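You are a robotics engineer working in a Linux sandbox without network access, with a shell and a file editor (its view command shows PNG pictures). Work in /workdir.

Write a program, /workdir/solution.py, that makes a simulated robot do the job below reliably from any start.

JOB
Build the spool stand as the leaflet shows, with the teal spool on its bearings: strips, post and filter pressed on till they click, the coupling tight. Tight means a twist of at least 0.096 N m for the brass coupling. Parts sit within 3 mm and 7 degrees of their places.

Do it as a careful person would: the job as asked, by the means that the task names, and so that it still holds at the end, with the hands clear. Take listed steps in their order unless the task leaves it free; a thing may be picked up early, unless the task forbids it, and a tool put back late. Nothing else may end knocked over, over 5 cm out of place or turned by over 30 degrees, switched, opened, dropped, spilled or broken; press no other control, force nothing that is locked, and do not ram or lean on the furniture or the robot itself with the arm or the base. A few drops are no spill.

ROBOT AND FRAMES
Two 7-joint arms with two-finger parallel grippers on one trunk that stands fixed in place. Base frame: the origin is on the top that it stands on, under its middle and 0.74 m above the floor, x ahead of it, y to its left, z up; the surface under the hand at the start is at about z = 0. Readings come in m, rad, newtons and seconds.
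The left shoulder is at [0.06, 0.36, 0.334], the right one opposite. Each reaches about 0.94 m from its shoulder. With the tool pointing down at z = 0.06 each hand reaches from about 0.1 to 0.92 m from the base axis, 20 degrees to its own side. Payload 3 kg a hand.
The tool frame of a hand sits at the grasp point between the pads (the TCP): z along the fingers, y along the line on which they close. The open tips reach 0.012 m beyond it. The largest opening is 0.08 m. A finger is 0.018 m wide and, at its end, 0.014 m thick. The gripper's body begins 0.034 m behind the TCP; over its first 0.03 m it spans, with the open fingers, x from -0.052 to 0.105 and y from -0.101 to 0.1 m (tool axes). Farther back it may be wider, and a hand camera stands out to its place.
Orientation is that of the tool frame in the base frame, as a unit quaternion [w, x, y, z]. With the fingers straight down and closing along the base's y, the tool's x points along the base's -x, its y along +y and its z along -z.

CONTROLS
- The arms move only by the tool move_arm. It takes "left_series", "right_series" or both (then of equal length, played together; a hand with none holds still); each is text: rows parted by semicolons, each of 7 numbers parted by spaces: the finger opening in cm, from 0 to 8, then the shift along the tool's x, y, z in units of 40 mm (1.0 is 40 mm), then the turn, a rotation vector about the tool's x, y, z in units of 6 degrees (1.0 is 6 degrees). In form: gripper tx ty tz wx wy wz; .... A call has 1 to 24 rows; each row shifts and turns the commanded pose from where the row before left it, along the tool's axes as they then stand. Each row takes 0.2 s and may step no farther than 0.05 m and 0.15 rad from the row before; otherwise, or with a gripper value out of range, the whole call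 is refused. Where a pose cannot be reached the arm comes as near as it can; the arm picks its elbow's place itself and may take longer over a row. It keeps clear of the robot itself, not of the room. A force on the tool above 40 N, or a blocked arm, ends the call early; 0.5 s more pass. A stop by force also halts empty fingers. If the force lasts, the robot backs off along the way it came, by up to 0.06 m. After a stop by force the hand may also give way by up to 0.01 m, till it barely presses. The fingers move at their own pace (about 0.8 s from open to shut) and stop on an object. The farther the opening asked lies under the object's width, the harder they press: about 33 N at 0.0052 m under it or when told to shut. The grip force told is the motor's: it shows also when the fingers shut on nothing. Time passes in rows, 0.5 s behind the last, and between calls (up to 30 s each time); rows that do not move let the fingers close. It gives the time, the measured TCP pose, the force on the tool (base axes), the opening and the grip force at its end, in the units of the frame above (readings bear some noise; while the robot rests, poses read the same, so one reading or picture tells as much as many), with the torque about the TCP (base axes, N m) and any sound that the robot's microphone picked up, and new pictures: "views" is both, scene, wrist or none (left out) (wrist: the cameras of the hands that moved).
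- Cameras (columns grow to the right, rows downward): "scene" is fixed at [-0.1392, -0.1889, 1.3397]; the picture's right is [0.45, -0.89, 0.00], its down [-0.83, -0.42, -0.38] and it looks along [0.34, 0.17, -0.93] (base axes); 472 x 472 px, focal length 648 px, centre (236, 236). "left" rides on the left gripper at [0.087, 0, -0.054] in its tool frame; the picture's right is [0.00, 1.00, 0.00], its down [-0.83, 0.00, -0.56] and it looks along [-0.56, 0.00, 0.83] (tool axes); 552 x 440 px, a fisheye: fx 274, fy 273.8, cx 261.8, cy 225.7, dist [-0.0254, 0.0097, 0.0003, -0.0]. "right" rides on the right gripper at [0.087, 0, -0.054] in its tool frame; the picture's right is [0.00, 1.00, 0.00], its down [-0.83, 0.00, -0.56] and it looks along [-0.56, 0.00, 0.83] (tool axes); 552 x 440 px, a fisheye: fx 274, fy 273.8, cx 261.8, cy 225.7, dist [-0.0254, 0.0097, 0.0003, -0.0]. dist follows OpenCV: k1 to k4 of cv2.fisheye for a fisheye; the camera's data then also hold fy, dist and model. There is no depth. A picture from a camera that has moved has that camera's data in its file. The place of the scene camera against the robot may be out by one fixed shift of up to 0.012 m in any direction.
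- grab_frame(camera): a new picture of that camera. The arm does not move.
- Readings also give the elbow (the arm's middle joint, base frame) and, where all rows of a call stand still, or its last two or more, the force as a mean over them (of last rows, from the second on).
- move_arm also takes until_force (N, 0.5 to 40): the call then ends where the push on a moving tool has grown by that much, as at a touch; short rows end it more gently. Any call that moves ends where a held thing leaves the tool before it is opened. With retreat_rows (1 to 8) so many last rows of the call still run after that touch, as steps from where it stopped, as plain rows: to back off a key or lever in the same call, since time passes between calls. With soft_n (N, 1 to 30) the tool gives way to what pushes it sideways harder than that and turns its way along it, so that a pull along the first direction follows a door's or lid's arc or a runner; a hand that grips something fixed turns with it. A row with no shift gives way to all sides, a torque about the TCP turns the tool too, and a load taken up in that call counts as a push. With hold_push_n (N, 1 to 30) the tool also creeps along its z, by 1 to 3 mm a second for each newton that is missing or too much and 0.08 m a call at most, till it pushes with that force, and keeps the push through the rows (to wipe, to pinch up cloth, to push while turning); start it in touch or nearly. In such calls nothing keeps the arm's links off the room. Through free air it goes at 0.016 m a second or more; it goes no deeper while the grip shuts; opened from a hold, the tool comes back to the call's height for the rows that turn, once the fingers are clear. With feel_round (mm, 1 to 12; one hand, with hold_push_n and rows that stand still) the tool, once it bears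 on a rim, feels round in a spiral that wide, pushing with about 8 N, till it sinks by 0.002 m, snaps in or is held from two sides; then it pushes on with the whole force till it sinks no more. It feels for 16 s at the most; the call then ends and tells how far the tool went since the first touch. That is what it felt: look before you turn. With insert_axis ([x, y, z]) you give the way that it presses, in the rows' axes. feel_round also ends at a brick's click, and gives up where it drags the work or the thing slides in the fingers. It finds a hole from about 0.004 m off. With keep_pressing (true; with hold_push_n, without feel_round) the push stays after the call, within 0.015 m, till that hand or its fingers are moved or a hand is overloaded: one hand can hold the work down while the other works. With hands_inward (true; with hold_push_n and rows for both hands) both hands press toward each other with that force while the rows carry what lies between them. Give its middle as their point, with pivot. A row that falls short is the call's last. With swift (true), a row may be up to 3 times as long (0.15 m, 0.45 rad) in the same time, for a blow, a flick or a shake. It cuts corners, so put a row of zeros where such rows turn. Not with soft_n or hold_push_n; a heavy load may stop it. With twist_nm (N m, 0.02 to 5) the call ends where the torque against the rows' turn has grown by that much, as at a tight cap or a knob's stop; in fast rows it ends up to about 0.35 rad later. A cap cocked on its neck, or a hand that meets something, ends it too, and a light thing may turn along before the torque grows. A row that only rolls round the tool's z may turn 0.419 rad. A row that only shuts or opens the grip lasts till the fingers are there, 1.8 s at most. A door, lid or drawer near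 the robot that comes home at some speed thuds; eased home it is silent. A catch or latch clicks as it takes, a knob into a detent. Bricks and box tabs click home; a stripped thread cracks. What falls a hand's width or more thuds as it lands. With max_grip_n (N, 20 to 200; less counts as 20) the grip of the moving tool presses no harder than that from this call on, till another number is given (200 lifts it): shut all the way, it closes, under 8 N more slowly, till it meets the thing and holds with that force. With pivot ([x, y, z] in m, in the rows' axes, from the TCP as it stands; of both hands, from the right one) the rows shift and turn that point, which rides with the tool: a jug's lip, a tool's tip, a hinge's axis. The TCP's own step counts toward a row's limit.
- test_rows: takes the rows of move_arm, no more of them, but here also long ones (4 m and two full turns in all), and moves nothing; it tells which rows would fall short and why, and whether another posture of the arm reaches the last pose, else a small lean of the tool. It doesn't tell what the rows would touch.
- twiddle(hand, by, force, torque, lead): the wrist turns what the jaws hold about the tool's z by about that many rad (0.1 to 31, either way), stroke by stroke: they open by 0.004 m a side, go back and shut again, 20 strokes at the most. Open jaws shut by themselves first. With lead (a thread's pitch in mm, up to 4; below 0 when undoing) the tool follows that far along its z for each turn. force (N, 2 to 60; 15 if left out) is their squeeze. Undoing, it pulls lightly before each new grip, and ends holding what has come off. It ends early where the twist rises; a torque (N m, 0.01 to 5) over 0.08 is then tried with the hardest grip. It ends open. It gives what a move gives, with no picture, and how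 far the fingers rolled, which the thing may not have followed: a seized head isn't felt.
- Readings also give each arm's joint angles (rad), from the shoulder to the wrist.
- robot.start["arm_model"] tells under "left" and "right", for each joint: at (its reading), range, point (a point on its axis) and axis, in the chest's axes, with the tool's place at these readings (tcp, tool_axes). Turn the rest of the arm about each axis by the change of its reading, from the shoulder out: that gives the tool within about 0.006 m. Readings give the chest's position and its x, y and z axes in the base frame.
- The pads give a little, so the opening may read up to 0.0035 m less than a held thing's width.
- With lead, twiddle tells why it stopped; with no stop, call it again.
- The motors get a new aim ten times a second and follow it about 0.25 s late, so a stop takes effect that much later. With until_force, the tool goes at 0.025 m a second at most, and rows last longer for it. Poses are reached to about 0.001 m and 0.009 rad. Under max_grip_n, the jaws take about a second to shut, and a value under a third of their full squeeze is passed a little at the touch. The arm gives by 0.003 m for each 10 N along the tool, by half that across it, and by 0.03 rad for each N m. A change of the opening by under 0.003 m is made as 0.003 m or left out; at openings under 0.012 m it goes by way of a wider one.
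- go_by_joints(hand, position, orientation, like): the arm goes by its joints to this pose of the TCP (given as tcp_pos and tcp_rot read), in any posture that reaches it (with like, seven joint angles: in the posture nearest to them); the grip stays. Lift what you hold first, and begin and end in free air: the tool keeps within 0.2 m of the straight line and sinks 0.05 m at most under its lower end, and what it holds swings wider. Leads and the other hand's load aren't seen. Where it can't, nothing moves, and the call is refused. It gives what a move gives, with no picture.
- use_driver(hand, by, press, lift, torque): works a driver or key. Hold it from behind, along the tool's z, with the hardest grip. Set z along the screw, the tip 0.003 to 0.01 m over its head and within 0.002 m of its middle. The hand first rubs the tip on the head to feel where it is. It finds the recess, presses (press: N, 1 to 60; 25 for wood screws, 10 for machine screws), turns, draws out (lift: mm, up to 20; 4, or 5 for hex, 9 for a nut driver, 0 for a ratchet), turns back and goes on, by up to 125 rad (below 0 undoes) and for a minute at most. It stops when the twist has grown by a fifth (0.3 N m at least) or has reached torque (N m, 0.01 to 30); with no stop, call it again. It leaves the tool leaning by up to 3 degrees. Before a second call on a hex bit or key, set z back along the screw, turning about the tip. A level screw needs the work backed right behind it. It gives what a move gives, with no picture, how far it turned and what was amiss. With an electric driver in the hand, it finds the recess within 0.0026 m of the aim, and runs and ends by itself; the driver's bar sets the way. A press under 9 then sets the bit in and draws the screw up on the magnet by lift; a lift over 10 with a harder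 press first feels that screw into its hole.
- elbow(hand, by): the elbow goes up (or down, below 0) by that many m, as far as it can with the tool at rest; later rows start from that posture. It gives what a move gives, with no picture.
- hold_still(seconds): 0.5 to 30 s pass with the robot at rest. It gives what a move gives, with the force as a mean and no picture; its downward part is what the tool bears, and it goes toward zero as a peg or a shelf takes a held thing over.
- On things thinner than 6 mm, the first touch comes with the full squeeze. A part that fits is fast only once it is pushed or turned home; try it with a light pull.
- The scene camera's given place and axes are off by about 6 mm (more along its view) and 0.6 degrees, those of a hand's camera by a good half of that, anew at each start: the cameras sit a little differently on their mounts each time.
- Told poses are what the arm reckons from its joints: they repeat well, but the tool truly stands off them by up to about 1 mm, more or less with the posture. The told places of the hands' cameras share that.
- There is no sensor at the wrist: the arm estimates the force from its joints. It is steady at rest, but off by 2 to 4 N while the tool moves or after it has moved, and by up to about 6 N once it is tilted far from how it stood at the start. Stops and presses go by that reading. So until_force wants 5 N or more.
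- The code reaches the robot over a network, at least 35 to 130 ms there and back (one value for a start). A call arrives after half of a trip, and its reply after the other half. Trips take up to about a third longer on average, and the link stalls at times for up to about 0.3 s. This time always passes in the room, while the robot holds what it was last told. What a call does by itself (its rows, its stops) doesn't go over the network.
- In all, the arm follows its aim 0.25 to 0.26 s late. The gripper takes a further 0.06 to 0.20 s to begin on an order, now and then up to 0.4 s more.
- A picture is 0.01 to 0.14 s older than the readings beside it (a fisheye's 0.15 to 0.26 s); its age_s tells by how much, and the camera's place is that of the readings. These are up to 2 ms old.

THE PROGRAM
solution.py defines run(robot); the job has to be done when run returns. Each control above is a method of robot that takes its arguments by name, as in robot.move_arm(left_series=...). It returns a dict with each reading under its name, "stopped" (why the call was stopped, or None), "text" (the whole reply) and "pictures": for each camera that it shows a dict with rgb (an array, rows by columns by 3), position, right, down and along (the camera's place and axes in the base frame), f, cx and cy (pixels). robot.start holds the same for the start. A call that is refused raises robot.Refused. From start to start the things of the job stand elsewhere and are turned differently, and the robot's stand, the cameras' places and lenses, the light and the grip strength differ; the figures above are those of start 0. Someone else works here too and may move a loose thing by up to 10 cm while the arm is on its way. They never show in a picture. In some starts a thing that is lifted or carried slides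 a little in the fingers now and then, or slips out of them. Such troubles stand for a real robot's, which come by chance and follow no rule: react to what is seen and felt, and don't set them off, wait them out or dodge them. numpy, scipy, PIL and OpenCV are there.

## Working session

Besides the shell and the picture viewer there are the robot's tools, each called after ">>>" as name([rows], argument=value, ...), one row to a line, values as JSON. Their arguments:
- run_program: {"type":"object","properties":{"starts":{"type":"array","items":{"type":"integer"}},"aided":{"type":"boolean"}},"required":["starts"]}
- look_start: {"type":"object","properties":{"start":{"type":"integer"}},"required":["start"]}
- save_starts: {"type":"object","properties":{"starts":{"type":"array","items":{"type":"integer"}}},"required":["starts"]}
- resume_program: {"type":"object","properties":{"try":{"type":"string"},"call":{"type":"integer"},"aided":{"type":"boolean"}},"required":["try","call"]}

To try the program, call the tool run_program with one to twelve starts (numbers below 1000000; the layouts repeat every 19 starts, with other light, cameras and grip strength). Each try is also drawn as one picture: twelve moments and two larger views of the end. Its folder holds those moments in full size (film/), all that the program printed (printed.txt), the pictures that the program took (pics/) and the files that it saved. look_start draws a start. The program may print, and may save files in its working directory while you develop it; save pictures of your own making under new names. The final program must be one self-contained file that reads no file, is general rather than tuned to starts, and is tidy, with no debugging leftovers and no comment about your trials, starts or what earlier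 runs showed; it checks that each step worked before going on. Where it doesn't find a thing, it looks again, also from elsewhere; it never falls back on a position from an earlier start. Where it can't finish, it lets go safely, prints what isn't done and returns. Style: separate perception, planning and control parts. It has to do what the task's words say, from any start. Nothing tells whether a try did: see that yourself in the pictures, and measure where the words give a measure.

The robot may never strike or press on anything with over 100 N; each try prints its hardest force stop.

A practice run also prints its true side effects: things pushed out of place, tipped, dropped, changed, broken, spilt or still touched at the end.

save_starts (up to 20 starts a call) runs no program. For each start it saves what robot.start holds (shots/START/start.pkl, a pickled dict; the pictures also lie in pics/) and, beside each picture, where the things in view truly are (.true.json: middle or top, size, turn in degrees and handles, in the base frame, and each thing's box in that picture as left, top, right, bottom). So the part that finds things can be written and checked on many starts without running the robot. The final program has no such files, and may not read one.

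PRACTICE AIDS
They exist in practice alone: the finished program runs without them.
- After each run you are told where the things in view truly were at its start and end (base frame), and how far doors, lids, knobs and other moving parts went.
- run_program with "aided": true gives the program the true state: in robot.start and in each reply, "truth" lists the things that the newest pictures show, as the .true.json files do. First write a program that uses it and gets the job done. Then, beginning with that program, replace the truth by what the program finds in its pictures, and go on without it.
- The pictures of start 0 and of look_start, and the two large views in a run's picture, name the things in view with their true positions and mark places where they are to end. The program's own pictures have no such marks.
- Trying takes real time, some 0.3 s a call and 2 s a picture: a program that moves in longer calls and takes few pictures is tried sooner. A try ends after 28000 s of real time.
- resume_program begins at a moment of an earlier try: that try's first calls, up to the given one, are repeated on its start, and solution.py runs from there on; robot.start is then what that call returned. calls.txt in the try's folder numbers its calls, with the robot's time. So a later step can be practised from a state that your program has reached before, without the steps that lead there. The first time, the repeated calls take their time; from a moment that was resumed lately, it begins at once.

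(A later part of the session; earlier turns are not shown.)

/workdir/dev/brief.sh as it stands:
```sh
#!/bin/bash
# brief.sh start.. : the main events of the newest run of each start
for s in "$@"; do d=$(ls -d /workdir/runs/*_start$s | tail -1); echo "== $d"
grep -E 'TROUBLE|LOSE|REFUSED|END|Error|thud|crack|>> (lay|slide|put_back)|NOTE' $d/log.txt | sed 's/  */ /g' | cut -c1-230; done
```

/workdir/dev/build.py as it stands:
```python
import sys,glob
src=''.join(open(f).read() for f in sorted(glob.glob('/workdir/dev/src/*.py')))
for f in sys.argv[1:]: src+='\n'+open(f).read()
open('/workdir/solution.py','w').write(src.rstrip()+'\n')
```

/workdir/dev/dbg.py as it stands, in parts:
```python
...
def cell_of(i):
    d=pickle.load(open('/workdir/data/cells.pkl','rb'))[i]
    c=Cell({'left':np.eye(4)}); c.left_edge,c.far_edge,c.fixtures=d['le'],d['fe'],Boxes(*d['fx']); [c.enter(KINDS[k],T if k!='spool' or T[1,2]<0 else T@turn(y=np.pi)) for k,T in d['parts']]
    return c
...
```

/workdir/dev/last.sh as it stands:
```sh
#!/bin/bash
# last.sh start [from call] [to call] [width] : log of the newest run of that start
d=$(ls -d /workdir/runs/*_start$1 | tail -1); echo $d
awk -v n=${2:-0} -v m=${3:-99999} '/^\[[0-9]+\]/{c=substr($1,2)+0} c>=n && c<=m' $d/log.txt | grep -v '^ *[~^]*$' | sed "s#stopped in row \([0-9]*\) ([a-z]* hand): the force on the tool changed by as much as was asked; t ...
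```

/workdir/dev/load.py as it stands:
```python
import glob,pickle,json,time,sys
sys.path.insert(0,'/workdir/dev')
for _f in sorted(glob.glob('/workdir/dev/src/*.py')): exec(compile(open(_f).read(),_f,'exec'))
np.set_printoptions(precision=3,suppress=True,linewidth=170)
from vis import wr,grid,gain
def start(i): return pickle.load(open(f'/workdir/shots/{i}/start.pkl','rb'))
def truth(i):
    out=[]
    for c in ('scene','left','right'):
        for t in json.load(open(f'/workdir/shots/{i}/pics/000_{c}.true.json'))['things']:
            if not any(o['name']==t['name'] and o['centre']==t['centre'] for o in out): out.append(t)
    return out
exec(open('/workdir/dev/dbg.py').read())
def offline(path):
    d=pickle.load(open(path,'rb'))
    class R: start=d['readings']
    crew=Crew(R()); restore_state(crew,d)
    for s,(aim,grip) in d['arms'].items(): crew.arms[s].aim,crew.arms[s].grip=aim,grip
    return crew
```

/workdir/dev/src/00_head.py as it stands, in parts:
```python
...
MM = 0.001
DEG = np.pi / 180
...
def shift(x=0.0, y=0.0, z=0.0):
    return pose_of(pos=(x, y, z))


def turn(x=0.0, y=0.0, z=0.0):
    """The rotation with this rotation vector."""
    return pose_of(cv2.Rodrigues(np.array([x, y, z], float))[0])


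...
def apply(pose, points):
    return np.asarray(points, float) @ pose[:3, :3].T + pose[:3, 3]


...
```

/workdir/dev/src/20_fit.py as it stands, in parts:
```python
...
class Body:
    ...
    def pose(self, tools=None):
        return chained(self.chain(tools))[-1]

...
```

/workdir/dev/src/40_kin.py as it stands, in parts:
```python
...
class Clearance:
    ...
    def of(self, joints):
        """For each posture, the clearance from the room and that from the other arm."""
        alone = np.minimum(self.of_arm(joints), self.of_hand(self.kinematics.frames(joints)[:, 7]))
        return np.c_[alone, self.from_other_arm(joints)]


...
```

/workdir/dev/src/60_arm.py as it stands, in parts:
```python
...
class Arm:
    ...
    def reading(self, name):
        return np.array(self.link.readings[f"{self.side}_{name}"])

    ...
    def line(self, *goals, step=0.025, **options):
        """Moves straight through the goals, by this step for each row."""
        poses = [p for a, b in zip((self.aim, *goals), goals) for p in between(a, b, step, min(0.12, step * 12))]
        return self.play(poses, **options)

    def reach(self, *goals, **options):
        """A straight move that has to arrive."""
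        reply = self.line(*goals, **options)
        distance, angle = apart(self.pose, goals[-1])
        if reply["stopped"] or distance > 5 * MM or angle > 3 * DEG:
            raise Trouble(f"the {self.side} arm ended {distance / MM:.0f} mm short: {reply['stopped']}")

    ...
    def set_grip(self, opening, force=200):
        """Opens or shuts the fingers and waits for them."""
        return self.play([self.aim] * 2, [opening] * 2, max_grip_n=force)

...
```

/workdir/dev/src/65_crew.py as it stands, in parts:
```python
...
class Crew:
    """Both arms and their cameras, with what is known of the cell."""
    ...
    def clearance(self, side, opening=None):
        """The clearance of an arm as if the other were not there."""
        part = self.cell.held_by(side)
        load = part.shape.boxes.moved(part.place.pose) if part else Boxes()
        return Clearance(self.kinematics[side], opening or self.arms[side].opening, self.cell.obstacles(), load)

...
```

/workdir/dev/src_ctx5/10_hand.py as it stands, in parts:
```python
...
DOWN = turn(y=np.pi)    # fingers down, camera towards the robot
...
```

>>> run_program(starts=[0,1,2,5], aided=true)

```text
start 0: the program ran to its end; ended at 1535 s after 1088 calls; force stops 0; side effects: none; picture: runs/064_start0/film.png
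truly, at the start (base frame, m): white stand base middle [0.216, 0.11, 0.007], turned -177.0 degrees; blue side frame middle [0.482, 0.282, 0.012], turned 23.0 degrees; blue side frame middle [0.389, -0.001, 0.012], turned -16.0 degrees; ball bearing middle [0.319, -0.193, 0.015], turned -96.0 degrees; ball bearing middle [0.36, -0.197, 0.015], turned -96.0 degrees; ball bearing middle [0.402, -0.201, 0.015], turned -96.0 degrees; ball bearing middle [0.444, -0.206, 0.015], turned -96.0 degrees; teal filament spool middle [0.448, -0.287, 0.084], turned -10.0 degrees; yellow cover strip middle [0.424, 0.133, 0.005], turned -100.0 degrees; yellow cover strip middle [0.483, 0.15, 0.005], turned -90.0 degrees; blue guide post middle [0.332, 0.192, 0.01], turned -45.0 degrees; brass coupling middle [0.311, 0.121, 0.009], turned -113.0 degrees; pink dust filter middle [0.118, 0.177, 0.011], turned -51.0 degrees; leaflet middle [0.618, 0.005, 0.133], turned -92.0 degrees; grey spool chock middle [0.448, -0.287, 0.011], turned -100.0 degrees; grey bearing holder middle [0.381, -0.199, 0.008], turned -96.0 degrees
truly, at the end (base frame, m): white stand base middle [0.261, -0.039, 0.007], turned -118.0 degrees; blue side frame middle [0.25, -0.004, 0.027], turned 152.0 degrees; blue side frame middle [0.226, -0.049, 0.027], turned -28.0 degrees; ball bearing middle [0.265, -0.073, 0.037], turned -28.0 degrees; ball bearing middle [0.291, -0.023, 0.037], turned -27.0 degrees; teal filament spool middle [0.238, -0.027, 0.116], turned -28.0 degrees; yellow cover strip middle [0.221, -0.059, 0.037], turned -28.0 degrees; yellow cover strip middle [0.256, 0.006, 0.037], turned 152.0 degrees; blue guide post middle [0.328, -0.074, 0.042], turned 62.0 degrees; brass coupling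 middle [0.328, -0.074, 0.083], turned 92.0 degrees; pink dust filter middle [0.328, -0.074, 0.101], turned -54.0 degrees; leaflet middle [0.634, -0.62, 0.133], turned -90.0 degrees; green motor driver middle [0.415, -0.45, 0.011], turned -90.0 degrees; purple motor driver middle [0.365, -0.45, 0.011], turned -90.0 degrees; orange fan bridge middle [0.475, -0.62, 0.008], turned -90.0 degrees; green motor driver middle [0.315, -0.45, 0.011], turned -90.0 degrees
done 12 calls 1088

start 1: the program ran to its end; ended at 574 s after 481 calls; force stops 0; side effects: cb leaflet is still touched; picture: runs/064_start1/film.png
truly, at the start (base frame, m): white stand base middle [0.353, -0.06, 0.007], turned -106.0 degrees; blue side frame middle [0.169, 0.188, 0.012], turned 32.0 degrees; blue side frame middle [0.284, 0.354, 0.012], turned 26.0 degrees; ball bearing middle [0.194, -0.174, 0.015], turned -91.0 degrees; ball bearing middle [0.236, -0.175, 0.015], turned -91.0 degrees; ball bearing middle [0.278, -0.176, 0.015], turned -91.0 degrees; ball bearing middle [0.32, -0.177, 0.015], turned -91.0 degrees; teal filament spool middle [0.375, -0.27, 0.084], turned -13.0 degrees; yellow cover strip middle [0.422, 0.095, 0.005], turned -94.0 degrees; yellow cover strip middle [0.505, 0.147, 0.005], turned -93.0 degrees; blue guide post middle [0.522, 0.307, 0.01], turned -159.0 degrees; brass coupling middle [0.189, 0.099, 0.009], turned -80.0 degrees; pink dust filter middle [0.341, 0.202, 0.011], turned 107.0 degrees; grey spool chock middle [0.375, -0.27, 0.011], turned -103.0 degrees; leaflet middle [0.634, -0.02, 0.133], turned -90.0 degrees; blue radio module middle [0.425, -0.395, 0.007], turned -90.0 degrees
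truly, at the end (base frame, m): white stand base middle [0.318, 0.061, 0.007], turned -151.0 degrees; blue side frame middle [0.283, 0.071, 0.027], turned -61.0 degrees; blue side frame middle [0.326, 0.095, 0.027], turned 119.0 degrees; ball bearing middle [0.194, -0.174, 0.015], turned -91.0 degrees; ball bearing middle [0.236, -0.175, 0.015], turned -91.0 degrees; ball bearing middle [0.431, -0.55, 0.004], turned 123.0 degrees; ball bearing middle [0.303, 0.031, 0.037], turned 122.0 degrees; teal filament spool middle [0.375, -0.27, 0.084], turned -13.0 degrees; yellow cover strip middle [0.422, 0.095, 0.005], turned -94.0 degrees; yellow cover strip middle [0.505, 0.147, 0.005], turned -93.0 degrees; blue guide post middle [0.522, 0.307, 0.01], turned -159.0 degrees; brass coupling middle [0.189, 0.099, 0.009], turned -80.0 degrees; pink dust filter middle [0.341, 0.202, 0.011], turned 107.0 degrees; leaflet middle [0.634, -0.62, 0.133], turned -90.0 degrees; green motor driver middle [0.415, -0.45, 0.011], turned -90.0 degrees; blue radio module middle [0.425, -0.395, 0.007], turned -90.0 degrees
Trouble: the right hand is shut and empty.
Trouble: the right arm ended 5 mm short: None.
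Trouble: the right arm ended 6 mm short: None.
crashed: SystemError('early stop')
done 3 calls 481

start 2: the program ran to its end; ended at 800 s after 671 calls; force stops 0; side effects: rs cheek is still touched; picture: runs/064_start2/film.png
truly, at the start (base frame, m): white stand base middle [0.37, 0.009, 0.007], turned -80.0 degrees; blue side frame middle [0.125, -0.066, 0.012], turned 127.0 degrees; blue side frame middle [0.276, 0.196, 0.012], turned -114.0 degrees; ball bearing middle [0.343, -0.169, 0.015], turned -102.0 degrees; ball bearing middle [0.384, -0.178, 0.015], turned -102.0 degrees; ball bearing middle [0.425, -0.186, 0.015], turned -102.0 degrees; ball bearing middle [0.466, -0.195, 0.015], turned -102.0 degrees; teal filament spool middle [0.296, -0.273, 0.084], turned -3.0 degrees; yellow cover strip middle [0.371, 0.167, 0.005], turned -90.0 degrees; yellow cover strip middle [0.448, 0.175, 0.005], turned -85.0 degrees; blue guide post middle [0.586, 0.248, 0.01], turned 137.0 degrees; pink dust filter middle [0.407, 0.319, 0.011], turned -2.0 degrees; leaflet middle [0.623, -0.024, 0.133], turned -91.0 degrees; grey bearing holder middle [0.404, -0.182, 0.008], turned -102.0 degrees; blue radio module middle [0.425, -0.395, 0.007], turned -90.0 degrees; green motor driver middle [0.365, -0.395, 0.011], turned -90.0 degrees
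truly, at the end (base frame, m): white stand base middle [0.373, 0.006, 0.007], turned -77.0 degrees; blue side frame middle [0.353, -0.025, 0.027], turned 13.0 degrees; blue side frame middle [0.341, 0.025, 0.027], turned -167.0 degrees; ball bearing middle [0.384, 0.038, 0.037], turned -166.0 degrees; ball bearing middle [0.296, 0.021, 0.037], turned -166.0 degrees; ball bearing middle [0.31, -0.037, 0.037], turned 17.0 degrees; ball bearing middle [0.398, -0.018, 0.037], turned -142.0 degrees; teal filament spool middle [0.296, -0.273, 0.084], turned -3.0 degrees; yellow cover strip middle [0.336, 0.048, 0.042], turned 13.0 degrees; yellow cover strip middle [0.356, -0.036, 0.037], turned 13.0 degrees; blue guide post middle [0.586, 0.248, 0.01], turned 137.0 degrees; brass coupling middle [0.178, 0.113, 0.009], turned -134.0 degrees; pink dust filter middle [0.407, 0.319, 0.011], turned -2.0 degrees; leaflet middle [0.623, -0.024, 0.133], turned -91.0 degrees; grey bearing holder middle [0.404, -0.182, 0.008], turned -102.0 degrees; grey spool chock middle [0.296, -0.273, 0.011], turned -93.0 degrees
Trouble: the left arm finds no free way.
Trouble: the left arm finds no free way.
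Trouble: the left arm finds no free way.
crashed: SystemError('early stop')
done 7 calls 671

start 5: the program ran to its end; ended at 368 s after 285 calls; force stops 0; side effects: cb driver z was pushed out of place; picture: runs/064_start5/film.png
truly, at the start (base frame, m): white stand base middle [0.395, -0.046, 0.007], turned 90.0 degrees; blue side frame middle [0.301, 0.09, 0.012], turned -137.0 degrees; blue side frame middle [0.391, 0.301, 0.012], turned 57.0 degrees; ball bearing middle [0.263, -0.137, 0.015], turned -116.0 degrees; ball bearing middle [0.301, -0.155, 0.015], turned -116.0 degrees; ball bearing middle [0.339, -0.174, 0.015], turned -116.0 degrees; ball bearing middle [0.377, -0.192, 0.015], turned -116.0 degrees; teal filament spool middle [0.38, -0.283, 0.084], turned 6.0 degrees; yellow cover strip middle [0.426, 0.109, 0.005], turned -90.0 degrees; yellow cover strip middle [0.488, 0.083, 0.005], turned -86.0 degrees; blue guide post middle [0.207, 0.324, 0.01], turned -177.0 degrees; brass coupling middle [0.584, 0.279, 0.009], turned 122.0 degrees; pink dust filter middle [0.115, 0.197, 0.011], turned 176.0 degrees; grey spool chock middle [0.38, -0.283, 0.011], turned -84.0 degrees; blue radio module middle [0.425, -0.395, 0.007], turned -90.0 degrees; leaflet middle [0.634, -0.02, 0.133], turned -90.0 degrees
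truly, at the end (base frame, m): white stand base middle [0.395, -0.046, 0.007], turned 90.0 degrees; blue side frame middle [0.473, -0.489, 0.009], turned 138.0 degrees; blue side frame middle [0.421, -0.022, 0.027], turned 180.0 degrees; ball bearing middle [0.263, -0.137, 0.015], turned -116.0 degrees; ball bearing middle [0.301, -0.155, 0.015], turned -116.0 degrees; ball bearing middle [0.339, -0.174, 0.015], turned -116.0 degrees; ball bearing middle [0.377, -0.192, 0.015], turned -116.0 degrees; teal filament spool middle [0.38, -0.283, 0.084], turned 6.0 degrees; yellow cover strip middle [0.426, 0.109, 0.005], turned -90.0 degrees; yellow cover strip middle [0.488, 0.083, 0.005], turned -86.0 degrees; blue guide post middle [0.207, 0.324, 0.01], turned -177.0 degrees; brass coupling middle [0.584, 0.279, 0.009], turned 122.0 degrees; pink dust filter middle [0.115, 0.197, 0.011], turned 176.0 degrees
Trouble: the frame is not where it should be.
Trouble: the right hand is shut and empty.
Trouble: no frame is to be found.
crashed: SystemError('early stop')
done 1 calls 285
```

```bash
cd /workdir; dev/brief.sh 0 1 2 5 | grep -v "SystemError"; dev/last.sh 5 120 215 170 | grep -v "CHECKP"
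```

```text
== /workdir/runs/064_start0
[48] >> slide base right tilt12 c0.1 
[461] >> lay bearing 
[632] >> slide strip left tilt0 c0.0 
[819] >> lay coupling 
[965] >> lay filter 
[1088] END 12 977s
== /workdir/runs/064_start1
[46] >> slide base right tilt12 c0.1 
[321] t=394.2 go_b r [ 420.5 -542.7 379.7] F [-0.8 -0.7 0.3] w0.0 g32 miss1.23 stopped (right hand): the held thing left the tool; the commanded pose is now the measured one heard: thud
[321] TROUBLE the right hand is shut and empty @ check_grip:1779<swing:1852<travel:1976<gather:1986<hand_over:2189
[321] LOSE bearing [ 0.42 -0.543 0.38 ]
[375] LOSE spool [ 0.375 -0.269 0.084]
[403] TROUBLE the right arm ended 5 mm short: None @ reach:1809<travel:1978<go_and_look:1994<look_at:2074
[481] TROUBLE the right arm ended 6 mm short: None @ reach:1809<travel:1978<go_and_look:1994<look_at:2074
[481] END 3 300s
== /workdir/runs/064_start2
[617] TROUBLE the left arm finds no free way @ travel:1975<bring_helper:2364<press_far_end:2502<fit_strip:2488<do_step:2627
[647] TROUBLE the left arm finds no free way @ travel:1975<bring_helper:2364<press_far_end:2502<fit_strip:2488<do_step:2627
[671] TROUBLE the left arm finds no free way @ travel:1975<bring_helper:2364<press_far_end:2502<fit_strip:2488<do_step:2627
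[671] END 7 466s
== /workdir/runs/064_start5
[51] TROUBLE the frame is not where it should be @ sight:2006<come_down:2117<pick_up:2128
[60] LOSE frame [0.408 0.301 0.012]
[153] t=211.6 go_b r [ 442.2 -517.6 360.7] F [ 1.1 0.8 -1.7] w0.0 g28 miss0.18 stopped (right hand): the held thing left the tool; the commanded pose is now the measured one heard: thud
[153] TROUBLE the right hand is shut and empty @ check_grip:1779<swing:1852<retire:1943<make_way:1932<clear_the_way:1954<travel:1970<gather:1985<hand_over:2189
[153] LOSE frame [ 0.442 -0.518 0.361]
[228] LOSE coupling [0.585 0.28 0.009]
[285] TROUBLE no frame is to be found @ take:2250<fetch:2274<do_step:2624
[285] END 1 173s
/workdir/runs/064_start5
[120] fit ba 1.00 n188 [-0.1 -0.1 0. 0. -0. 0.] fr 0.96 n89 [0. -0. 0. -0.1 0. 0.]
[120] err base[-0.5 0. -0.] frame[-0.5 0.3 -0.4]
[121] t=168.5 move r [420.4 -29.6 74.] F [0.7 -0.5 -0.1] w7.3 g38 
[122] t=169.3 move r [420.4 -29.9 72.3] F [0.3 -0.6 0.6] w7.3 g38 
[123] t=170.2 move r [420.5 -29.7 69.2] F [0.2 -1.1 0.6] w7.3 g38 
[124] t=171.0 move r [420.5 -29.6 68.1] F [-0.4 -0.2 1.1] w7.3 g38 
[125] t=171.8 move r [420.6 -29.5 66.4] F [0.3 -0.6 1.9] w7.3 g38 
[126] t=174.7 move r [420.8 -29.8 51.] F [0.1 -0.5 1.] w7.3 g38 {'until_force': 6} STOP10
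[127] t=176.0 move r [420.8 -29.9 51.] F [0.1 -0.6 0.6] w15.3 g0 {'max_grip_n': 200} 
[128] t=177.4 move r [420.6 -30.4 69.2] F [-0.7 -0.5 -1.] w15.3 g0 
[129] t=178.5 move r [420.3 -30.7 105.6] F [0.4 -2.4 -2.1] w15.3 g0 
[131] fit ba 0.95 n220 [-0.2 -0.3 -0.3 0. -0. -0.1]
[131] err base[-0.6 -0.3 -0.3]
[131] fit fr 0.95 n176 [0. -0.1 -0.8 -0.2 0.1 0.]
[131] >> do_step ('frame', -1)
[131] >> pick_up frame right tilt-30 c1.8
[132] t=181.5 move r [420.5 -30.4 105.8] F [0.4 -2.1 -2.] w36.4 g0 {'max_grip_n': 200} 
[133] t=182.7 move r [420.5 -29.9 191.4] F [1.7 -0.3 -2.2] w36.4 g0 
[134] t=185.5 go_b r [350.9 -3.5 123.6] F [-1.3 1.1 -2.1] w36.4 g0 
[135] t=188.3 go_b r [305. 31.5 102.3] F [-2.1 -1.7 0.2] w36.4 g0 
[136] t=191.0 go_b r [295.9 95.1 139.2] F [0.6 -1.5 -0.3] w36.4 g0 
[137] t=192.1 move r [295.4 95.1 89.] F [-1.2 -2.4 -1.1] w36.4 g0 
[138] t=193.0 move r [295.6 94.8 88.9] F [-0.7 -2.3 -1.1] w36.4 g0 
[140] fit fr 0.99 n158 [1.7 -1.1 -0. 0. 0. -0.1]
[140] err frame[-0.3 0.3 -0.5]
[141] t=195.5 move r [297.6 94. 48.9] F [-0.4 -3.1 -1.1] w36.4 g0 
[143] fit fr 0.98 n162 [0. 0. 0.5 0.1 0. -0.]
[143] err frame[-0.2 0.3 0.]
[144] t=198.7 move r [297.6 94.1 24.8] F [-0.5 -0.6 -1.8] w36.4 g0 {'until_force': 10} 
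[145] t=199.9 move r [297.7 94. 24.9] F [-0.3 -0.7 -1.4] w26.9 g38 {'max_grip_n': 200} 
[146] t=201.4 move r [297.6 93.5 40.4] F [-1. -2.5 -1.5] w26.9 g38 
[147] t=202.4 move r [297.5 93.2 89.1] F [0. -1.1 -2.7] w26.9 g38 
[149] fit fr 0.94 n148 [0.1 0. 0.3 0.1 0. 0.]
[149] err frame[-0.2 0. 0.2]
[149] >> hand_over frame tilt0 [0. 13. 4.]
[150] t=205.9 move l [537.8 374.5 235.2] F [0.3 -1.2 -0.3] w15.0 g0 {'max_grip_n': 200} 
[151] t=206.9 move r [297.2 93.6 139.4] F [0.1 -1. -2.1] w26.9 g37 
[152] t=209.7 go_b r [498.5 -261.7 223.5] F [-2.8 -1.3 0.7] w26.5 g38 
[153] t=211.6 go_b r [442.2 -517.6 360.7] F [1.1 0.8 -1.7] w0.0 g28 miss0.18 stopped (right hand): the held thing left the tool; the commanded pose is now the measured on
[153] TROUBLE the right hand is shut and empty @ check_grip:1779<swing:1852<retire:1943<make_way:1932<clear_the_way:1954<travel:1970<gather:1985<hand_over:2189
[153] >> back_off
[153] LOSE frame [0.442 -0.518 0.361]
[154] t=213.6 move r [443.3 -517.5 360.] F [-0.3 -0.1 -1.7] w8.0 g0 {'max_grip_n': 200} 
[154] >> review
[154] >> look_at 
[155] t=215.5 go_b r [469.3 -527.7 189.9] F [0.8 0.9 -1.5] w8.0 g0 miss0.11 
[156] t=216.5 move r [469.1 -527.3 152.1] F [0.3 0.5 -2.3] w8.0 g0 
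[159] t=219.1 move r [399.5 -527.5 171.8] F [0.3 0.1 -1.5] w8.0 g0 
[161] revise base [0.20 -0.01 0.06] r[-0. -0.01 -1.83]
[161] >> look_at 
[162] t=223.4 go_b l [327.7 90.7 190.3] F [0.6 -0.4 0.3] w15.0 g0 
[163] t=224.2 move l [327.5 91.2 163.7] F [0. -0.6 -0.1] w15.0 g0 
[166] t=226.8 move l [257.2 90.8 184.] F [1.9 -0.2 -0.1] w15.0 g0 
[168] revise base [-1.11 -0.00 -0.03] r[0. -0. 2.19]
[168] >> look_at 
[169] t=230.1 go_b l [369.7 196. 271.8] F [1.2 -1. -1.3] w15.0 g0 
[170] t=231.6 go_b l [408.1 359.2 366.4] F [1.1 -0.8 -0.9] w15.0 g0 
[171] t=233.4 go_b r [424.1 -19.8 189.9] F [0.2 0.3 -1.3] w8.0 g0 
[172] t=234.5 move r [424.9 -20.9 133.8] F [0.1 -1. 0.1] w8.0 g0 
[175] t=237.1 move r [390.2 -82.2 153.3] F [0.6 -0.8 -1.2] w8.0 g0 
[177] revise base [0.83 0.55 -0.06] r[0. 0. -0.24]
[177] >> look_at 
[178] t=240.1 move r [390.1 -82.6 190.1] F [-0.4 -0.2 -1.2] w8.0 g0 
[179] t=241.8 go_b r [520.9 -239.6 183.5] F [0.6 -0.1 -1.7] w8.0 g0 miss0.23 
[180] t=243.8 go_b r [572.1 -470.6 190.3] F [0.9 0.3 -1.7] w8.0 g0 
[181] t=244.8 move r [572.5 -470.3 146.2] F [1.4 0.7 -0.6] w8.0 g0 
[184] t=247.4 move r [536.2 -530.4 164.6] F [0.6 -1.5 -1.9] w8.0 g0 
[186] revise base [-0.59 -1.54 0.09] r[0. -0.02 -0.33]
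[186] >> look_at 
[187] t=251.3 go_b r [479.2 -238.9 190.2] F [0.8 -1.2 0.8] w8.0 g0 
[188] t=252.4 move r [479.9 -238.5 147.2] F [1. 0.2 -2.1] w8.0 g0 
[191] t=254.9 move r [443.6 -178.1 166.8] F [0.9 -0.8 -2.3] w8.0 g0 
[193] revise base [1.99 2.39 -0.10] r[0. 0. 0.25]
[193] >> look_at 
[194] t=258.7 go_b r [468.8 -369.9 195.9] F [0.7 1.4 -2.1] w8.0 g0 
[195] t=260.3 go_b r [398.8 -531.8 241.3] F [1.8 1. -0.2] w8.0 g0 
[196] t=261.8 go_b r [272. -622. 301.2] F [-0.3 0.9 -1.9] w8.0 g0 
[197] t=263.3 go_b r [216.1 -567.8 241.2] F [-0.5 -0.9 -1.8] w8.0 g0 
[200] t=265.8 move r [286.4 -567.4 260.8] F [0.5 -0.6 -0.1] w8.0 g0 
[202] revise base [-1.56 -2.09 -0.02] r[0. -0. 1.35]
[202] >> look_at 
[203] t=269.4 go_b r [408.7 -519.5 243.] F [-1.2 -2.5 -1.6] w8.0 g0 
[204] t=271.1 go_b r [510.1 -416. 214.2] F [-0.1 -1.7 0.3] w8.0 g0 
[205] t=272.8 go_b r [568.7 -267.4 189.7] F [2. -1.2 -2.1] w8.0 g0 
[206] t=273.9 move r [568.4 -267.9 146.] F [0. 0.9 -1.6] w8.0 g0 
[209] t=276.5 move r [603.5 -206.7 165.9] F [1.1 -1.6 -1.8] w8.0 g0 
[211] revise base [0.93 1.04 0.11] r[0.02 -0.03 -1.39]
[211] >> look_at 
[212] t=279.7 go_b r [483.2 -173.4 247.7] F [2.3 -0.4 -3.] w8.0 g0 
[213] t=281.2 go_b r [353.7 -181.7 266.] F [0.7 -0.4 -0.9] w8.0 g0 
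[214] t=282.8 go_b r [240.6 -208.6 241.6] F [-0.1 0.7 -0.9] w8.0 g0 
```

```bash
cd /workdir; dev/last.sh 1 312 322 150 | grep -v "CHECKP"; dev/last.sh 1 366 376 200;  dev/last.sh 1 398 404 150; dev/last.sh 1 477 481 150 | head -8;  dev/last.sh 5 44 61 150;  dev/last.sh 5 222 229 150
```

```text
/workdir/runs/064_start1
[312] t=380.8 move l [432. 155.2 540.9] F [-0.2 0. 1.6] w27.8 g0 {'max_grip_n': 200} 
[313] t=381.9 move r [279.4 -171.3 131.1] F [0. 1.5 -2.1] w20.7 g41 
[314] t=383.8 go_b r [526.9 -322.1 279.9] F [-0.5 -0.6 -0.6] w20.7 g41 miss0.13 
[315] t=385.7 go_b r [531.5 -674.9 467.9] F [0.3 1.5 -0.1] w20.7 g42 miss0.28 
[316] t=387.6 go_b r [413. -557.4 387.7] F [1. -0.6 0.8] w20.7 g42 
[317] t=389.4 go_b l [464.7 117.8 423.9] F [-0.3 0.6 1.6] w27.8 g0 
[318] t=391.1 go_b l [313.8 29.9 278.3] F [0.7 0.9 0.8] w27.8 g0 
[319] t=392.0 go_b l [304.1 18.6 298.5] F [-0.1 0.2 -0.6] w27.8 g0 
[320] t=392.9 move l [329.3 6.4 270.4] F [-2.4 1.8 0.2] w27.8 g0 
[321] t=394.2 go_b r [420.5 -542.7 379.7] F [-0.8 -0.7 0.3] w0.0 g32 miss1.23 stopped (right hand): the held thing left the tool; the commanded pose i
[321] TROUBLE the right hand is shut and empty @ check_grip:1779<swing:1852<travel:1976<gather:1986<hand_over:2189
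[321] >> back_off
[321] LOSE bearing [0.42 -0.543 0.38]
[322] t=395.4 move r [420.1 -542.9 380.2] F [-0.8 -0.6 0.2] w8.0 g0 {'max_grip_n': 200} 
[322] >> review
[322] >> look_at 
/workdir/runs/064_start1
[367] revise base [-4.72 -4.36 0.30] r[0.02 0.02 -1.]
[367] >> look_at 
[368] t=447.6 go_b r [395.4 -403.6 234.4] F [0.6 -0.3 0.6] w8.0 g0 
[369] t=449.0 go_b r [464.4 -243.4 189.7] F [-0.7 -0.8 0.] w8.0 g0 
[370] t=449.7 move r [463.8 -243.7 167.9] F [-0.6 0.2 1.3] w8.0 g0 
[373] t=452.1 move r [429. -305.2 187.8] F [1.3 0.9 -0.5] w8.0 g0 
[375] LOSE spool [0.375 -0.269 0.084]
[375] revise base [3.59 4.02 0.14] r[-0.01 -0.01 1.08]
[375] >> look_at 
[376] t=455.3 go_b r [569.2 -267.2 190.4] F [-1.2 -1.2 -0.1] w8.0 g0 miss0.15 
/workdir/runs/064_start1
[398] t=479.1 move r [407.8 -71.4 126.2] F [0.3 0. 0.4] w8.0 g0 
[400] revise base [0.97 -1.84 -0.01] r[0. 0. -0.04]
[400] >> look_at 
[401] t=481.8 move r [407.7 -72. 190.] F [-0.1 -0.7 -0.3] w8.0 g0 
[402] t=483.4 go_b r [592.4 -57.8 190.2] F [-0.2 -0.2 0.3] w8.0 g0 
[403] t=484.6 move r [592.4 -57.1 135.] F [-2.9 -2.2 11.5] w8.0 g0 
[403] TROUBLE the right arm ended 5 mm short: None @ reach:1809<travel:1978<go_and_look:1994<look_at:2074
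[403] >> back_off
[403] CHECKPOINT 0403
[403] >> review
[403] >> look_at 
[404] t=485.7 move r [592.1 -57.9 183.9] F [0.1 -1.6 -0.3] w8.0 g0 
/workdir/runs/064_start1
[477] revise base [0.00 0.00 0.00] r[0. 0. 0.]
[477] >> look_at 
[478] t=568.6 go_b r [501.8 -317.5 348.] F [0.7 0.3 0.4] w8.0 g0 
[479] t=571.0 go_b r [578.4 -401.9 223.6] F [-0.5 -0.8 0.3] w8.0 g0 
[480] t=572.7 go_b r [591.8 -477.6 145.2] F [-1.1 0. 0.6] w8.0 g0 
[481] t=573.5 move r [592.7 -477. 135.9] F [-2.9 -1. 12.6] w7.8 g0 
[481] TROUBLE the right arm ended 6 mm short: None @ reach:1809<travel:1978<go_and_look:1994<look_at:2074
/workdir/runs/064_start5
[45] enter post [207.65 287.96 9.92] r[4.76 -125.07 -125.04]
[45] enter bearing [338.63 -173.16 14.51] r[0. 0.01 179.48]
[45] enter bearing [376.51 -191.62 14.50] r[-0. 0. 121.06]
[45] enter bearing [300.93 -154.82 14.52] r[0. 0.01 121.94]
[45] enter bearing [263.20 -136.64 14.53] r[-0. 0. 59.86]
[45] enter filter [102.41 199.79 10.97] r[72.26 64.43 64.43]
[45] enter coupling [590.94 270.39 8.96] r[31.56 -108.98 -108.97]
[45] >> place_base
[45] CHECKPOINT 0045
[45] >> do_step ('frame', 1)
[45] CHECKPOINT 0045
[45] >> pick_up frame left tilt-30 c0.1
[46] t=77.5 move l [522.7 378.1 406.3] F [-0.1 -1. -0.8] w35.9 g0 {'max_grip_n': 200} 
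[47] t=80.7 go_b l [394.1 300.3 189.5] F [-0.4 -0.2 -1.8] w35.9 g0 miss0.11 
[48] t=82.1 move l [394.7 299.5 90.] F [0. 0.1 0.] w35.9 g0 
[49] t=83.0 move l [394.4 299.5 90.1] F [0. 0.2 -0.2] w35.9 g0 
[51] fit fr 0.00 n156 [0.1 -0.1 -0. -0. 0. -0.1]
[51] fit fr 0.08 n159 [17.5 -2.8 0. 0. -0. 7.6]
[51] fit fr 0.07 n159 [17.3 -2.6 0. 0. -0. 7.3]
[51] fit fr 0.06 n160 [17.2 -2.6 -0. 0. 0. 7.3]
[51] TROUBLE the frame is not where it should be @ sight:2006<come_down:2117<pick_up:2128
[51] >> back_off
[51] CHECKPOINT 0051
[52] t=85.3 move l [394.4 299.5 90.1] F [-0.1 1. -0.1] w35.9 g0 
[53] t=86.1 move l [394.4 299.5 90.1] F [-0.2 1. -0.2] w35.9 g0 
[53] >> review
[53] >> look_at 
[54] t=88.0 go_b l [429.3 302.5 190.] F [1.1 -0.4 -0.9] w35.9 g0 
[55] t=89.2 move l [429.3 302.5 138.8] F [0.9 -0.7 1.4] w35.9 g0 
[58] t=91.7 move l [393.7 242.1 159.5] F [0.9 1. -0.4] w35.9 g0 
[60] LOSE frame [0.408 0.301 0.012]
[60] enter frame [429.55 322.80 -0.08] r[-0.02 -0.01 56.98]
[60] revise base [0.45 -0.39 0.02] r[-0.01 0. 0.11]
[60] >> look_at 
[61] t=94.7 move l [393.9 241.2 190.5] F [1.9 0.7 -0.8] w35.9 g0 
/workdir/runs/064_start5
[222] t=291.9 go_b r [572.3 -65.1 190.] F [0.7 -1.2 -2.7] w8.0 g0 
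[223] t=293.0 move r [571.7 -65.1 145.8] F [-1.7 -1.7 -1.7] w8.0 g0 
[226] t=295.6 move r [536.9 -5. 166.8] F [0.7 -1.5 -0.9] w8.0 g0 
[228] LOSE coupling [0.585 0.28 0.009]
[228] revise base [-0.89 1.96 -0.08] r[0. 0. 0.28]
[228] >> look_at 
[229] t=299.9 go_b r [234.1 6.5 162.3] F [1.5 -0.5 -4.9] w8.0 g0 
```

View /workdir/runs/064_start1/film.png

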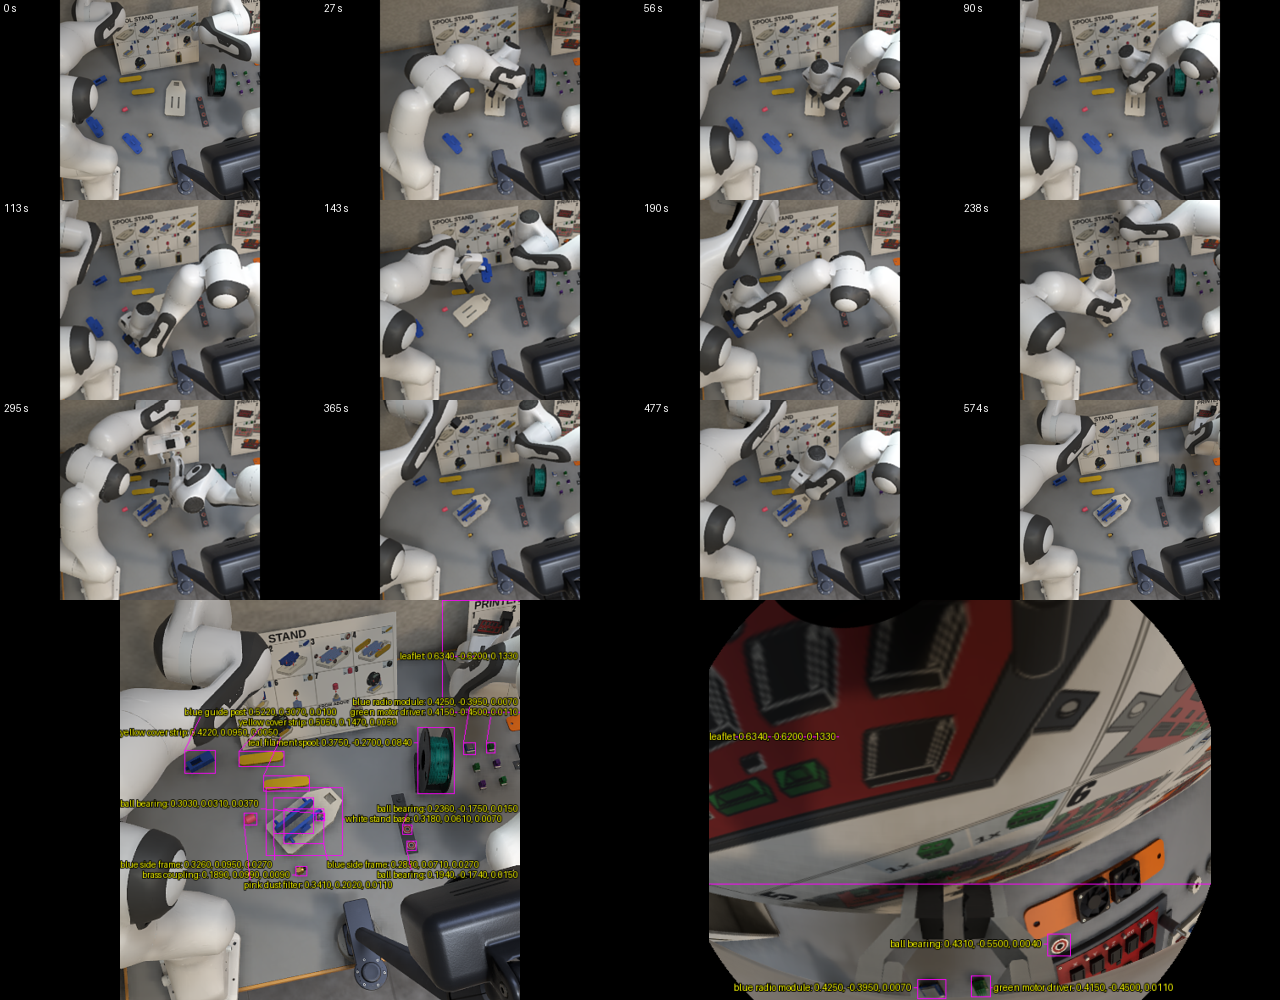

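```bash
cd /workdir; export OMP_NUM_THREADS=1 OPENBLAS_NUM_THREADS=1; cat > tmp/lf.py <<'E'
exec(open('/workdir/dev/load.py').read())
for r in sorted(glob.glob('/workdir/runs/06[34]*')):
    d=pickle.load(open(sorted(glob.glob(r+'/ck_0*'))[0],'rb')); i=int(r.split('start')[1])
    P,H=d['fx']; mid=apply(P[0],(0,0,H[0][2]-2*MM))
    print(r[-11:], 'leaflet mid',mid.round(3),'yaw',round(np.degrees(np.arctan2(P[0][1,0],P[0][0,0])),1),'far',round(d['fe'],3),'left',round(d['le'],3),[ (t['centre'],t.get('turn_deg') or t.get('turn')) for t in truth(i) if t['name']=='leaflet'])
crew=offline('/workdir/runs/064_start1/ck_0403.pkl'); print(crew.clearance('right').of(crew.arms['right'].joints), crew.arms['right'].pose.round(2))
for i in range(19): c=cell_of(i); P,H=c.fixtures.poses,c.fixtures.halves; print(i,apply(P[0],(0,0,H[0][2]-2*MM)).round(3),round(c.far_edge,3),round(c.left_edge,3),[t['centre'] for t in truth(i) if t['name']=='leaflet'])
E
python3 tmp/lf.py
```

```text
/063_start0 leaflet mid [0.611 0.003 0.133] yaw -92.2 far 0.735 left 0.524 [([0.618, 0.005, 0.133], None)]
/063_start1 leaflet mid [ 0.635 -0.018  0.133] yaw -89.9 far 0.743 left 0.533 [([0.634, -0.02, 0.133], None)]
/063_start3 leaflet mid [ 0.611 -0.003  0.133] yaw -91.6 far 0.737 left 0.527 [([0.617, -0.002, 0.133], None)]
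/063_start4 leaflet mid [ 0.629 -0.023  0.133] yaw -90.0 far 0.737 left 0.534 []
/064_start0 leaflet mid [0.611 0.003 0.133] yaw -92.2 far 0.735 left 0.524 [([0.618, 0.005, 0.133], None)]
/064_start1 leaflet mid [ 0.635 -0.018  0.133] yaw -89.9 far 0.741 left 0.533 [([0.634, -0.02, 0.133], None)]
/064_start2 leaflet mid [ 0.619 -0.027  0.133] yaw -91.0 far 0.739 left 0.528 [([0.623, -0.024, 0.133], None)]
/064_start5 leaflet mid [ 0.634 -0.019  0.133] yaw -89.8 far 0.743 left 0.532 [([0.634, -0.02, 0.133], None)]
[[0.015   inf]] [[ 0.82  0.34  0.46  0.59]
 [ 0.3  -0.94  0.16 -0.06]
 [ 0.49  0.   -0.87  0.14]
 [ 0.    0.    0.    1.  ]]
0 [0.611 0.003 0.133] 0.733 0.524 [[0.618, 0.005, 0.133]]
1 [ 0.634 -0.017  0.133] 0.743 0.536 [[0.634, -0.02, 0.133]]
2 [ 0.618 -0.027  0.133] 0.738 0.528 [[0.623, -0.024, 0.133]]
3 [ 0.609 -0.003  0.133] 0.728 0.529 [[0.617, -0.002, 0.133]]
4 [ 0.629 -0.023  0.133] 0.736 0.532 []
5 [ 0.634 -0.019  0.133] 0.746 0.533 [[0.634, -0.02, 0.133]]
6 [ 0.632 -0.023  0.133] 0.744 0.532 [[0.634, -0.02, 0.133]]
7 [ 0.619 -0.019  0.133] 0.747 0.531 [[0.619, -0.019, 0.133]]
8 [0.615 0.067 0.133] 0.741 0.629 [[0.62, 0.073, 0.133]]
9 [0.571 0.073 0.133] 0.691 0.573 [[0.573, 0.075, 0.133]]
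10 [0.607 0.024 0.133] 0.744 0.532 [[0.612, 0.022, 0.133]]
11 [0.62  0.002 0.133] 0.735 0.532 [[0.626, 0.007, 0.133]]
12 [ 0.622 -0.049  0.133] 0.743 0.527 [[0.623, -0.049, 0.133]]
13 [ 0.565 -0.014  0.133] 0.69 0.533 [[0.568, -0.013, 0.133]]
14 [ 0.622 -0.035  0.133] 0.742 0.535 [[0.622, -0.036, 0.133]]
15 [ 0.613 -0.055  0.133] 0.692 0.524 [[0.62, -0.055, 0.133]]
16 [ 0.614 -0.026  0.133] 0.746 0.525 [[0.615, -0.025, 0.133]]
17 [0.62  0.407 0.133] 0.739 0.923 [[0.626, 0.409, 0.133], [0.634, -0.22, 0.133]]
18 [0.626 0.016 0.133] 0.74 0.528 []
```

```bash
cd /workdir; cat > dev/x_leaf.py <<'E'
def run(robot):
    crew = Crew(robot); a = crew.arms['right']
    R = DOWN @ turn(y=35 * DEG)
    print('z axis', R[:3, 2].round(2))
    a.reach(shift(0.45, -0.1, 0.25) @ R); a.set_grip(0.005)
    for z in (0.25, 0.2, 0.16, 0.13, 0.1, 0.07, 0.045, 0.025):
        x = 0.634 + (z - 0.133) * 0.702
        a.reach(shift(x - 0.07, 0.05, z) @ R)
        r = a.line(shift(x, 0.05, z) @ R, step=0.003, until_force=5)
        tips = apply(a.pose, np.array([(s * 0.009, 0, 0.012) for s in (1, -1)]))
        print(z, a.pose[:3, 3].round(4), 'gap', (((tips[:, 2] - 0.133) * 0.702 + 0.634 - tips[:, 0]) * 0.818 / MM).round(1), a.reading('wrist_force').round(1))
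        a.line(shift(x - 0.07, 0.05, z) @ R)
E
python3 dev/build.py dev/harness.py dev/x_leaf.py
```

```text
(no output)
```

>>> run_program(starts=[1])

```text
start 1: the program crashed; ended at 7 s after 3 calls; force stops 0; side effects: none; picture: runs/065_start1/film.png
truly, at the start (base frame, m): white stand base middle [0.353, -0.06, 0.007], turned -106.0 degrees; blue side frame middle [0.169, 0.188, 0.012], turned 32.0 degrees; blue side frame middle [0.284, 0.354, 0.012], turned 26.0 degrees; ball bearing middle [0.194, -0.174, 0.015], turned -91.0 degrees; ball bearing middle [0.236, -0.175, 0.015], turned -91.0 degrees; ball bearing middle [0.278, -0.176, 0.015], turned -91.0 degrees; ball bearing middle [0.32, -0.177, 0.015], turned -91.0 degrees; teal filament spool middle [0.375, -0.27, 0.084], turned -13.0 degrees; yellow cover strip middle [0.422, 0.095, 0.005], turned -94.0 degrees; yellow cover strip middle [0.505, 0.147, 0.005], turned -93.0 degrees; blue guide post middle [0.522, 0.307, 0.01], turned -159.0 degrees; brass coupling middle [0.189, 0.099, 0.009], turned -80.0 degrees; pink dust filter middle [0.341, 0.202, 0.011], turned 107.0 degrees; grey spool chock middle [0.375, -0.27, 0.011], turned -103.0 degrees; leaflet middle [0.634, -0.02, 0.133], turned -90.0 degrees; blue radio module middle [0.425, -0.395, 0.007], turned -90.0 degrees
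truly, at the end (base frame, m): white stand base middle [0.353, -0.06, 0.007], turned -106.0 degrees; blue side frame middle [0.169, 0.188, 0.012], turned 32.0 degrees; blue side frame middle [0.284, 0.354, 0.012], turned 26.0 degrees; ball bearing middle [0.194, -0.174, 0.015], turned -91.0 degrees; ball bearing middle [0.236, -0.175, 0.015], turned -91.0 degrees; ball bearing middle [0.278, -0.176, 0.015], turned -91.0 degrees; ball bearing middle [0.32, -0.177, 0.015], turned -91.0 degrees; teal filament spool middle [0.375, -0.27, 0.084], turned -13.0 degrees; yellow cover strip middle [0.422, 0.095, 0.005], turned -94.0 degrees; yellow cover strip middle [0.505, 0.147, 0.005], turned -93.0 degrees; blue guide post middle [0.522, 0.307, 0.01], turned -159.0 degrees; brass coupling middle [0.189, 0.099, 0.009], turned -80.0 degrees; pink dust filter middle [0.341, 0.202, 0.011], turned 107.0 degrees; leaflet middle [0.634, -0.02, 0.133], turned -90.0 degrees; grey spool chock middle [0.375, -0.27, 0.011], turned -103.0 degrees; grey bearing holder middle [0.257, -0.175, 0.008], turned -91.0 degrees
z axis [-0.57  0.   -0.82]
Traceback (most recent call last):
  File "solution.py", line 2844, in run
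    a.reach(shift(x - 0.07, 0.05, z) @ R)
    ~~~~~~~^^^^^^^^^^^^^^^^^^^^^^^^^^^^^^
  File "solution.py", line 1809, in reach
    raise Trouble(f"the {self.side} arm ended {distance / MM:.0f} mm short: {reply['stopped']}")
<run_path>.Trouble: the right arm ended 111 mm short: stopped in row 8 (right hand): the arm was blocked (hand on something outside); the commanded pose is now the measured one
```

```bash
cd /workdir; cat runs/065_start1/log.txt | cut -c1-150; sed -i 's/turn(y=35 \* DEG)/turn(y=-35 * DEG)/; s/shift(0.45, -0.1, 0.25)/shift(0.5, -0.1, 0.25)/' dev/x_leaf.py; python3 dev/build.py dev/harness.py dev/x_leaf.py
```

```text
[1]   t=2.3 move r [449.5 -99.9 250.2] F [ 0.3  1.  -0.8] w80.0 g0   
[2]   t=3.9 move r [ 449.4 -100.4  249.9] F [-0.2  1.2 -1. ] w6.0 g0 {'max_grip_n': 200}  
[3]   t=7.0 move r [554.6 -12.2 251.9] F [ 1.9  2.5 -0.3] w6.0 g0   stopped in row 8 (right hand): the arm was blocked (hand on something outside); th
```

>>> run_program(starts=[1], aided=true)

```text
start 1: the program ran to its end; ended at 51 s after 26 calls; force stops 0; side effects: rs cheek is still touched; picture: runs/066_start1/film.png
truly, at the start (base frame, m): white stand base middle [0.353, -0.06, 0.007], turned -106.0 degrees; blue side frame middle [0.169, 0.188, 0.012], turned 32.0 degrees; blue side frame middle [0.284, 0.354, 0.012], turned 26.0 degrees; ball bearing middle [0.194, -0.174, 0.015], turned -91.0 degrees; ball bearing middle [0.236, -0.175, 0.015], turned -91.0 degrees; ball bearing middle [0.278, -0.176, 0.015], turned -91.0 degrees; ball bearing middle [0.32, -0.177, 0.015], turned -91.0 degrees; teal filament spool middle [0.375, -0.27, 0.084], turned -13.0 degrees; yellow cover strip middle [0.422, 0.095, 0.005], turned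 -94.0 degrees; yellow cover strip middle [0.505, 0.147, 0.005], turned -93.0 degrees; blue guide post middle [0.522, 0.307, 0.01], turned -159.0 degrees; brass coupling middle [0.189, 0.099, 0.009], turned -80.0 degrees; pink dust filter middle [0.341, 0.202, 0.011], turned 107.0 degrees; grey spool chock middle [0.375, -0.27, 0.011], turned -103.0 degrees; leaflet middle [0.634, -0.02, 0.133], turned -90.0 degrees; blue radio module middle [0.425, -0.395, 0.007], turned -90.0 degrees
truly, at the end (base frame, m): white stand base middle [0.353, -0.06, 0.007], turned -106.0 degrees; blue side frame middle [0.169, 0.188, 0.012], turned 32.0 degrees; blue side frame middle [0.284, 0.354, 0.012], turned 26.0 degrees; teal filament spool middle [0.375, -0.27, 0.084], turned -13.0 degrees; yellow cover strip middle [0.395, 0.093, 0.005], turned -97.0 degrees; yellow cover strip middle [0.505, 0.147, 0.005], turned -93.0 degrees; blue guide post middle [0.522, 0.307, 0.01], turned -159.0 degrees; brass coupling middle [0.189, 0.099, 0.009], turned -80.0 degrees; pink dust filter middle [0.341, 0.202, 0.011], turned 107.0 degrees; leaflet middle [0.654, -0.019, 0.133], turned -90.0 degrees; grey bearing holder middle [0.257, -0.175, 0.008], turned -91.0 degrees; grey spool chock middle [0.375, -0.27, 0.011], turned -103.0 degrees; blue radio module middle [0.425, -0.395, 0.007], turned -90.0 degrees
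z axis [ 0.57  0.   -0.82]
0.25 [0.65  0.05  0.249] gap [45.  39.5] [-1.  -2.3 -0.4]
0.2 [0.633 0.051 0.2  ] gap [31.4 25.2] [-0.6 -1.3  0.2]
0.16 [0.618 0.05  0.16 ] gap [20.  13.9] [-0.7 -1.   1.3]
0.13 [0.604 0.05  0.13 ] gap [14.4  8.2] [-0.7 -1.4 -1. ]
0.1 [0.59 0.05 0.1 ] gap [8.5 2.4] [-0.1 -0.9  0.2]
0.07 [0.575 0.05  0.069] gap [ 3.5 -2.6] [-0.8 -1.1 -0.4]
0.045 [0.562 0.05  0.045] gap [-0.1 -6.2] [-0.9 -2.4 -1.1]
0.025 [0.542 0.05  0.025] gap [ 5.4 -0.8] [-1.2 -2.3  1.1]
```

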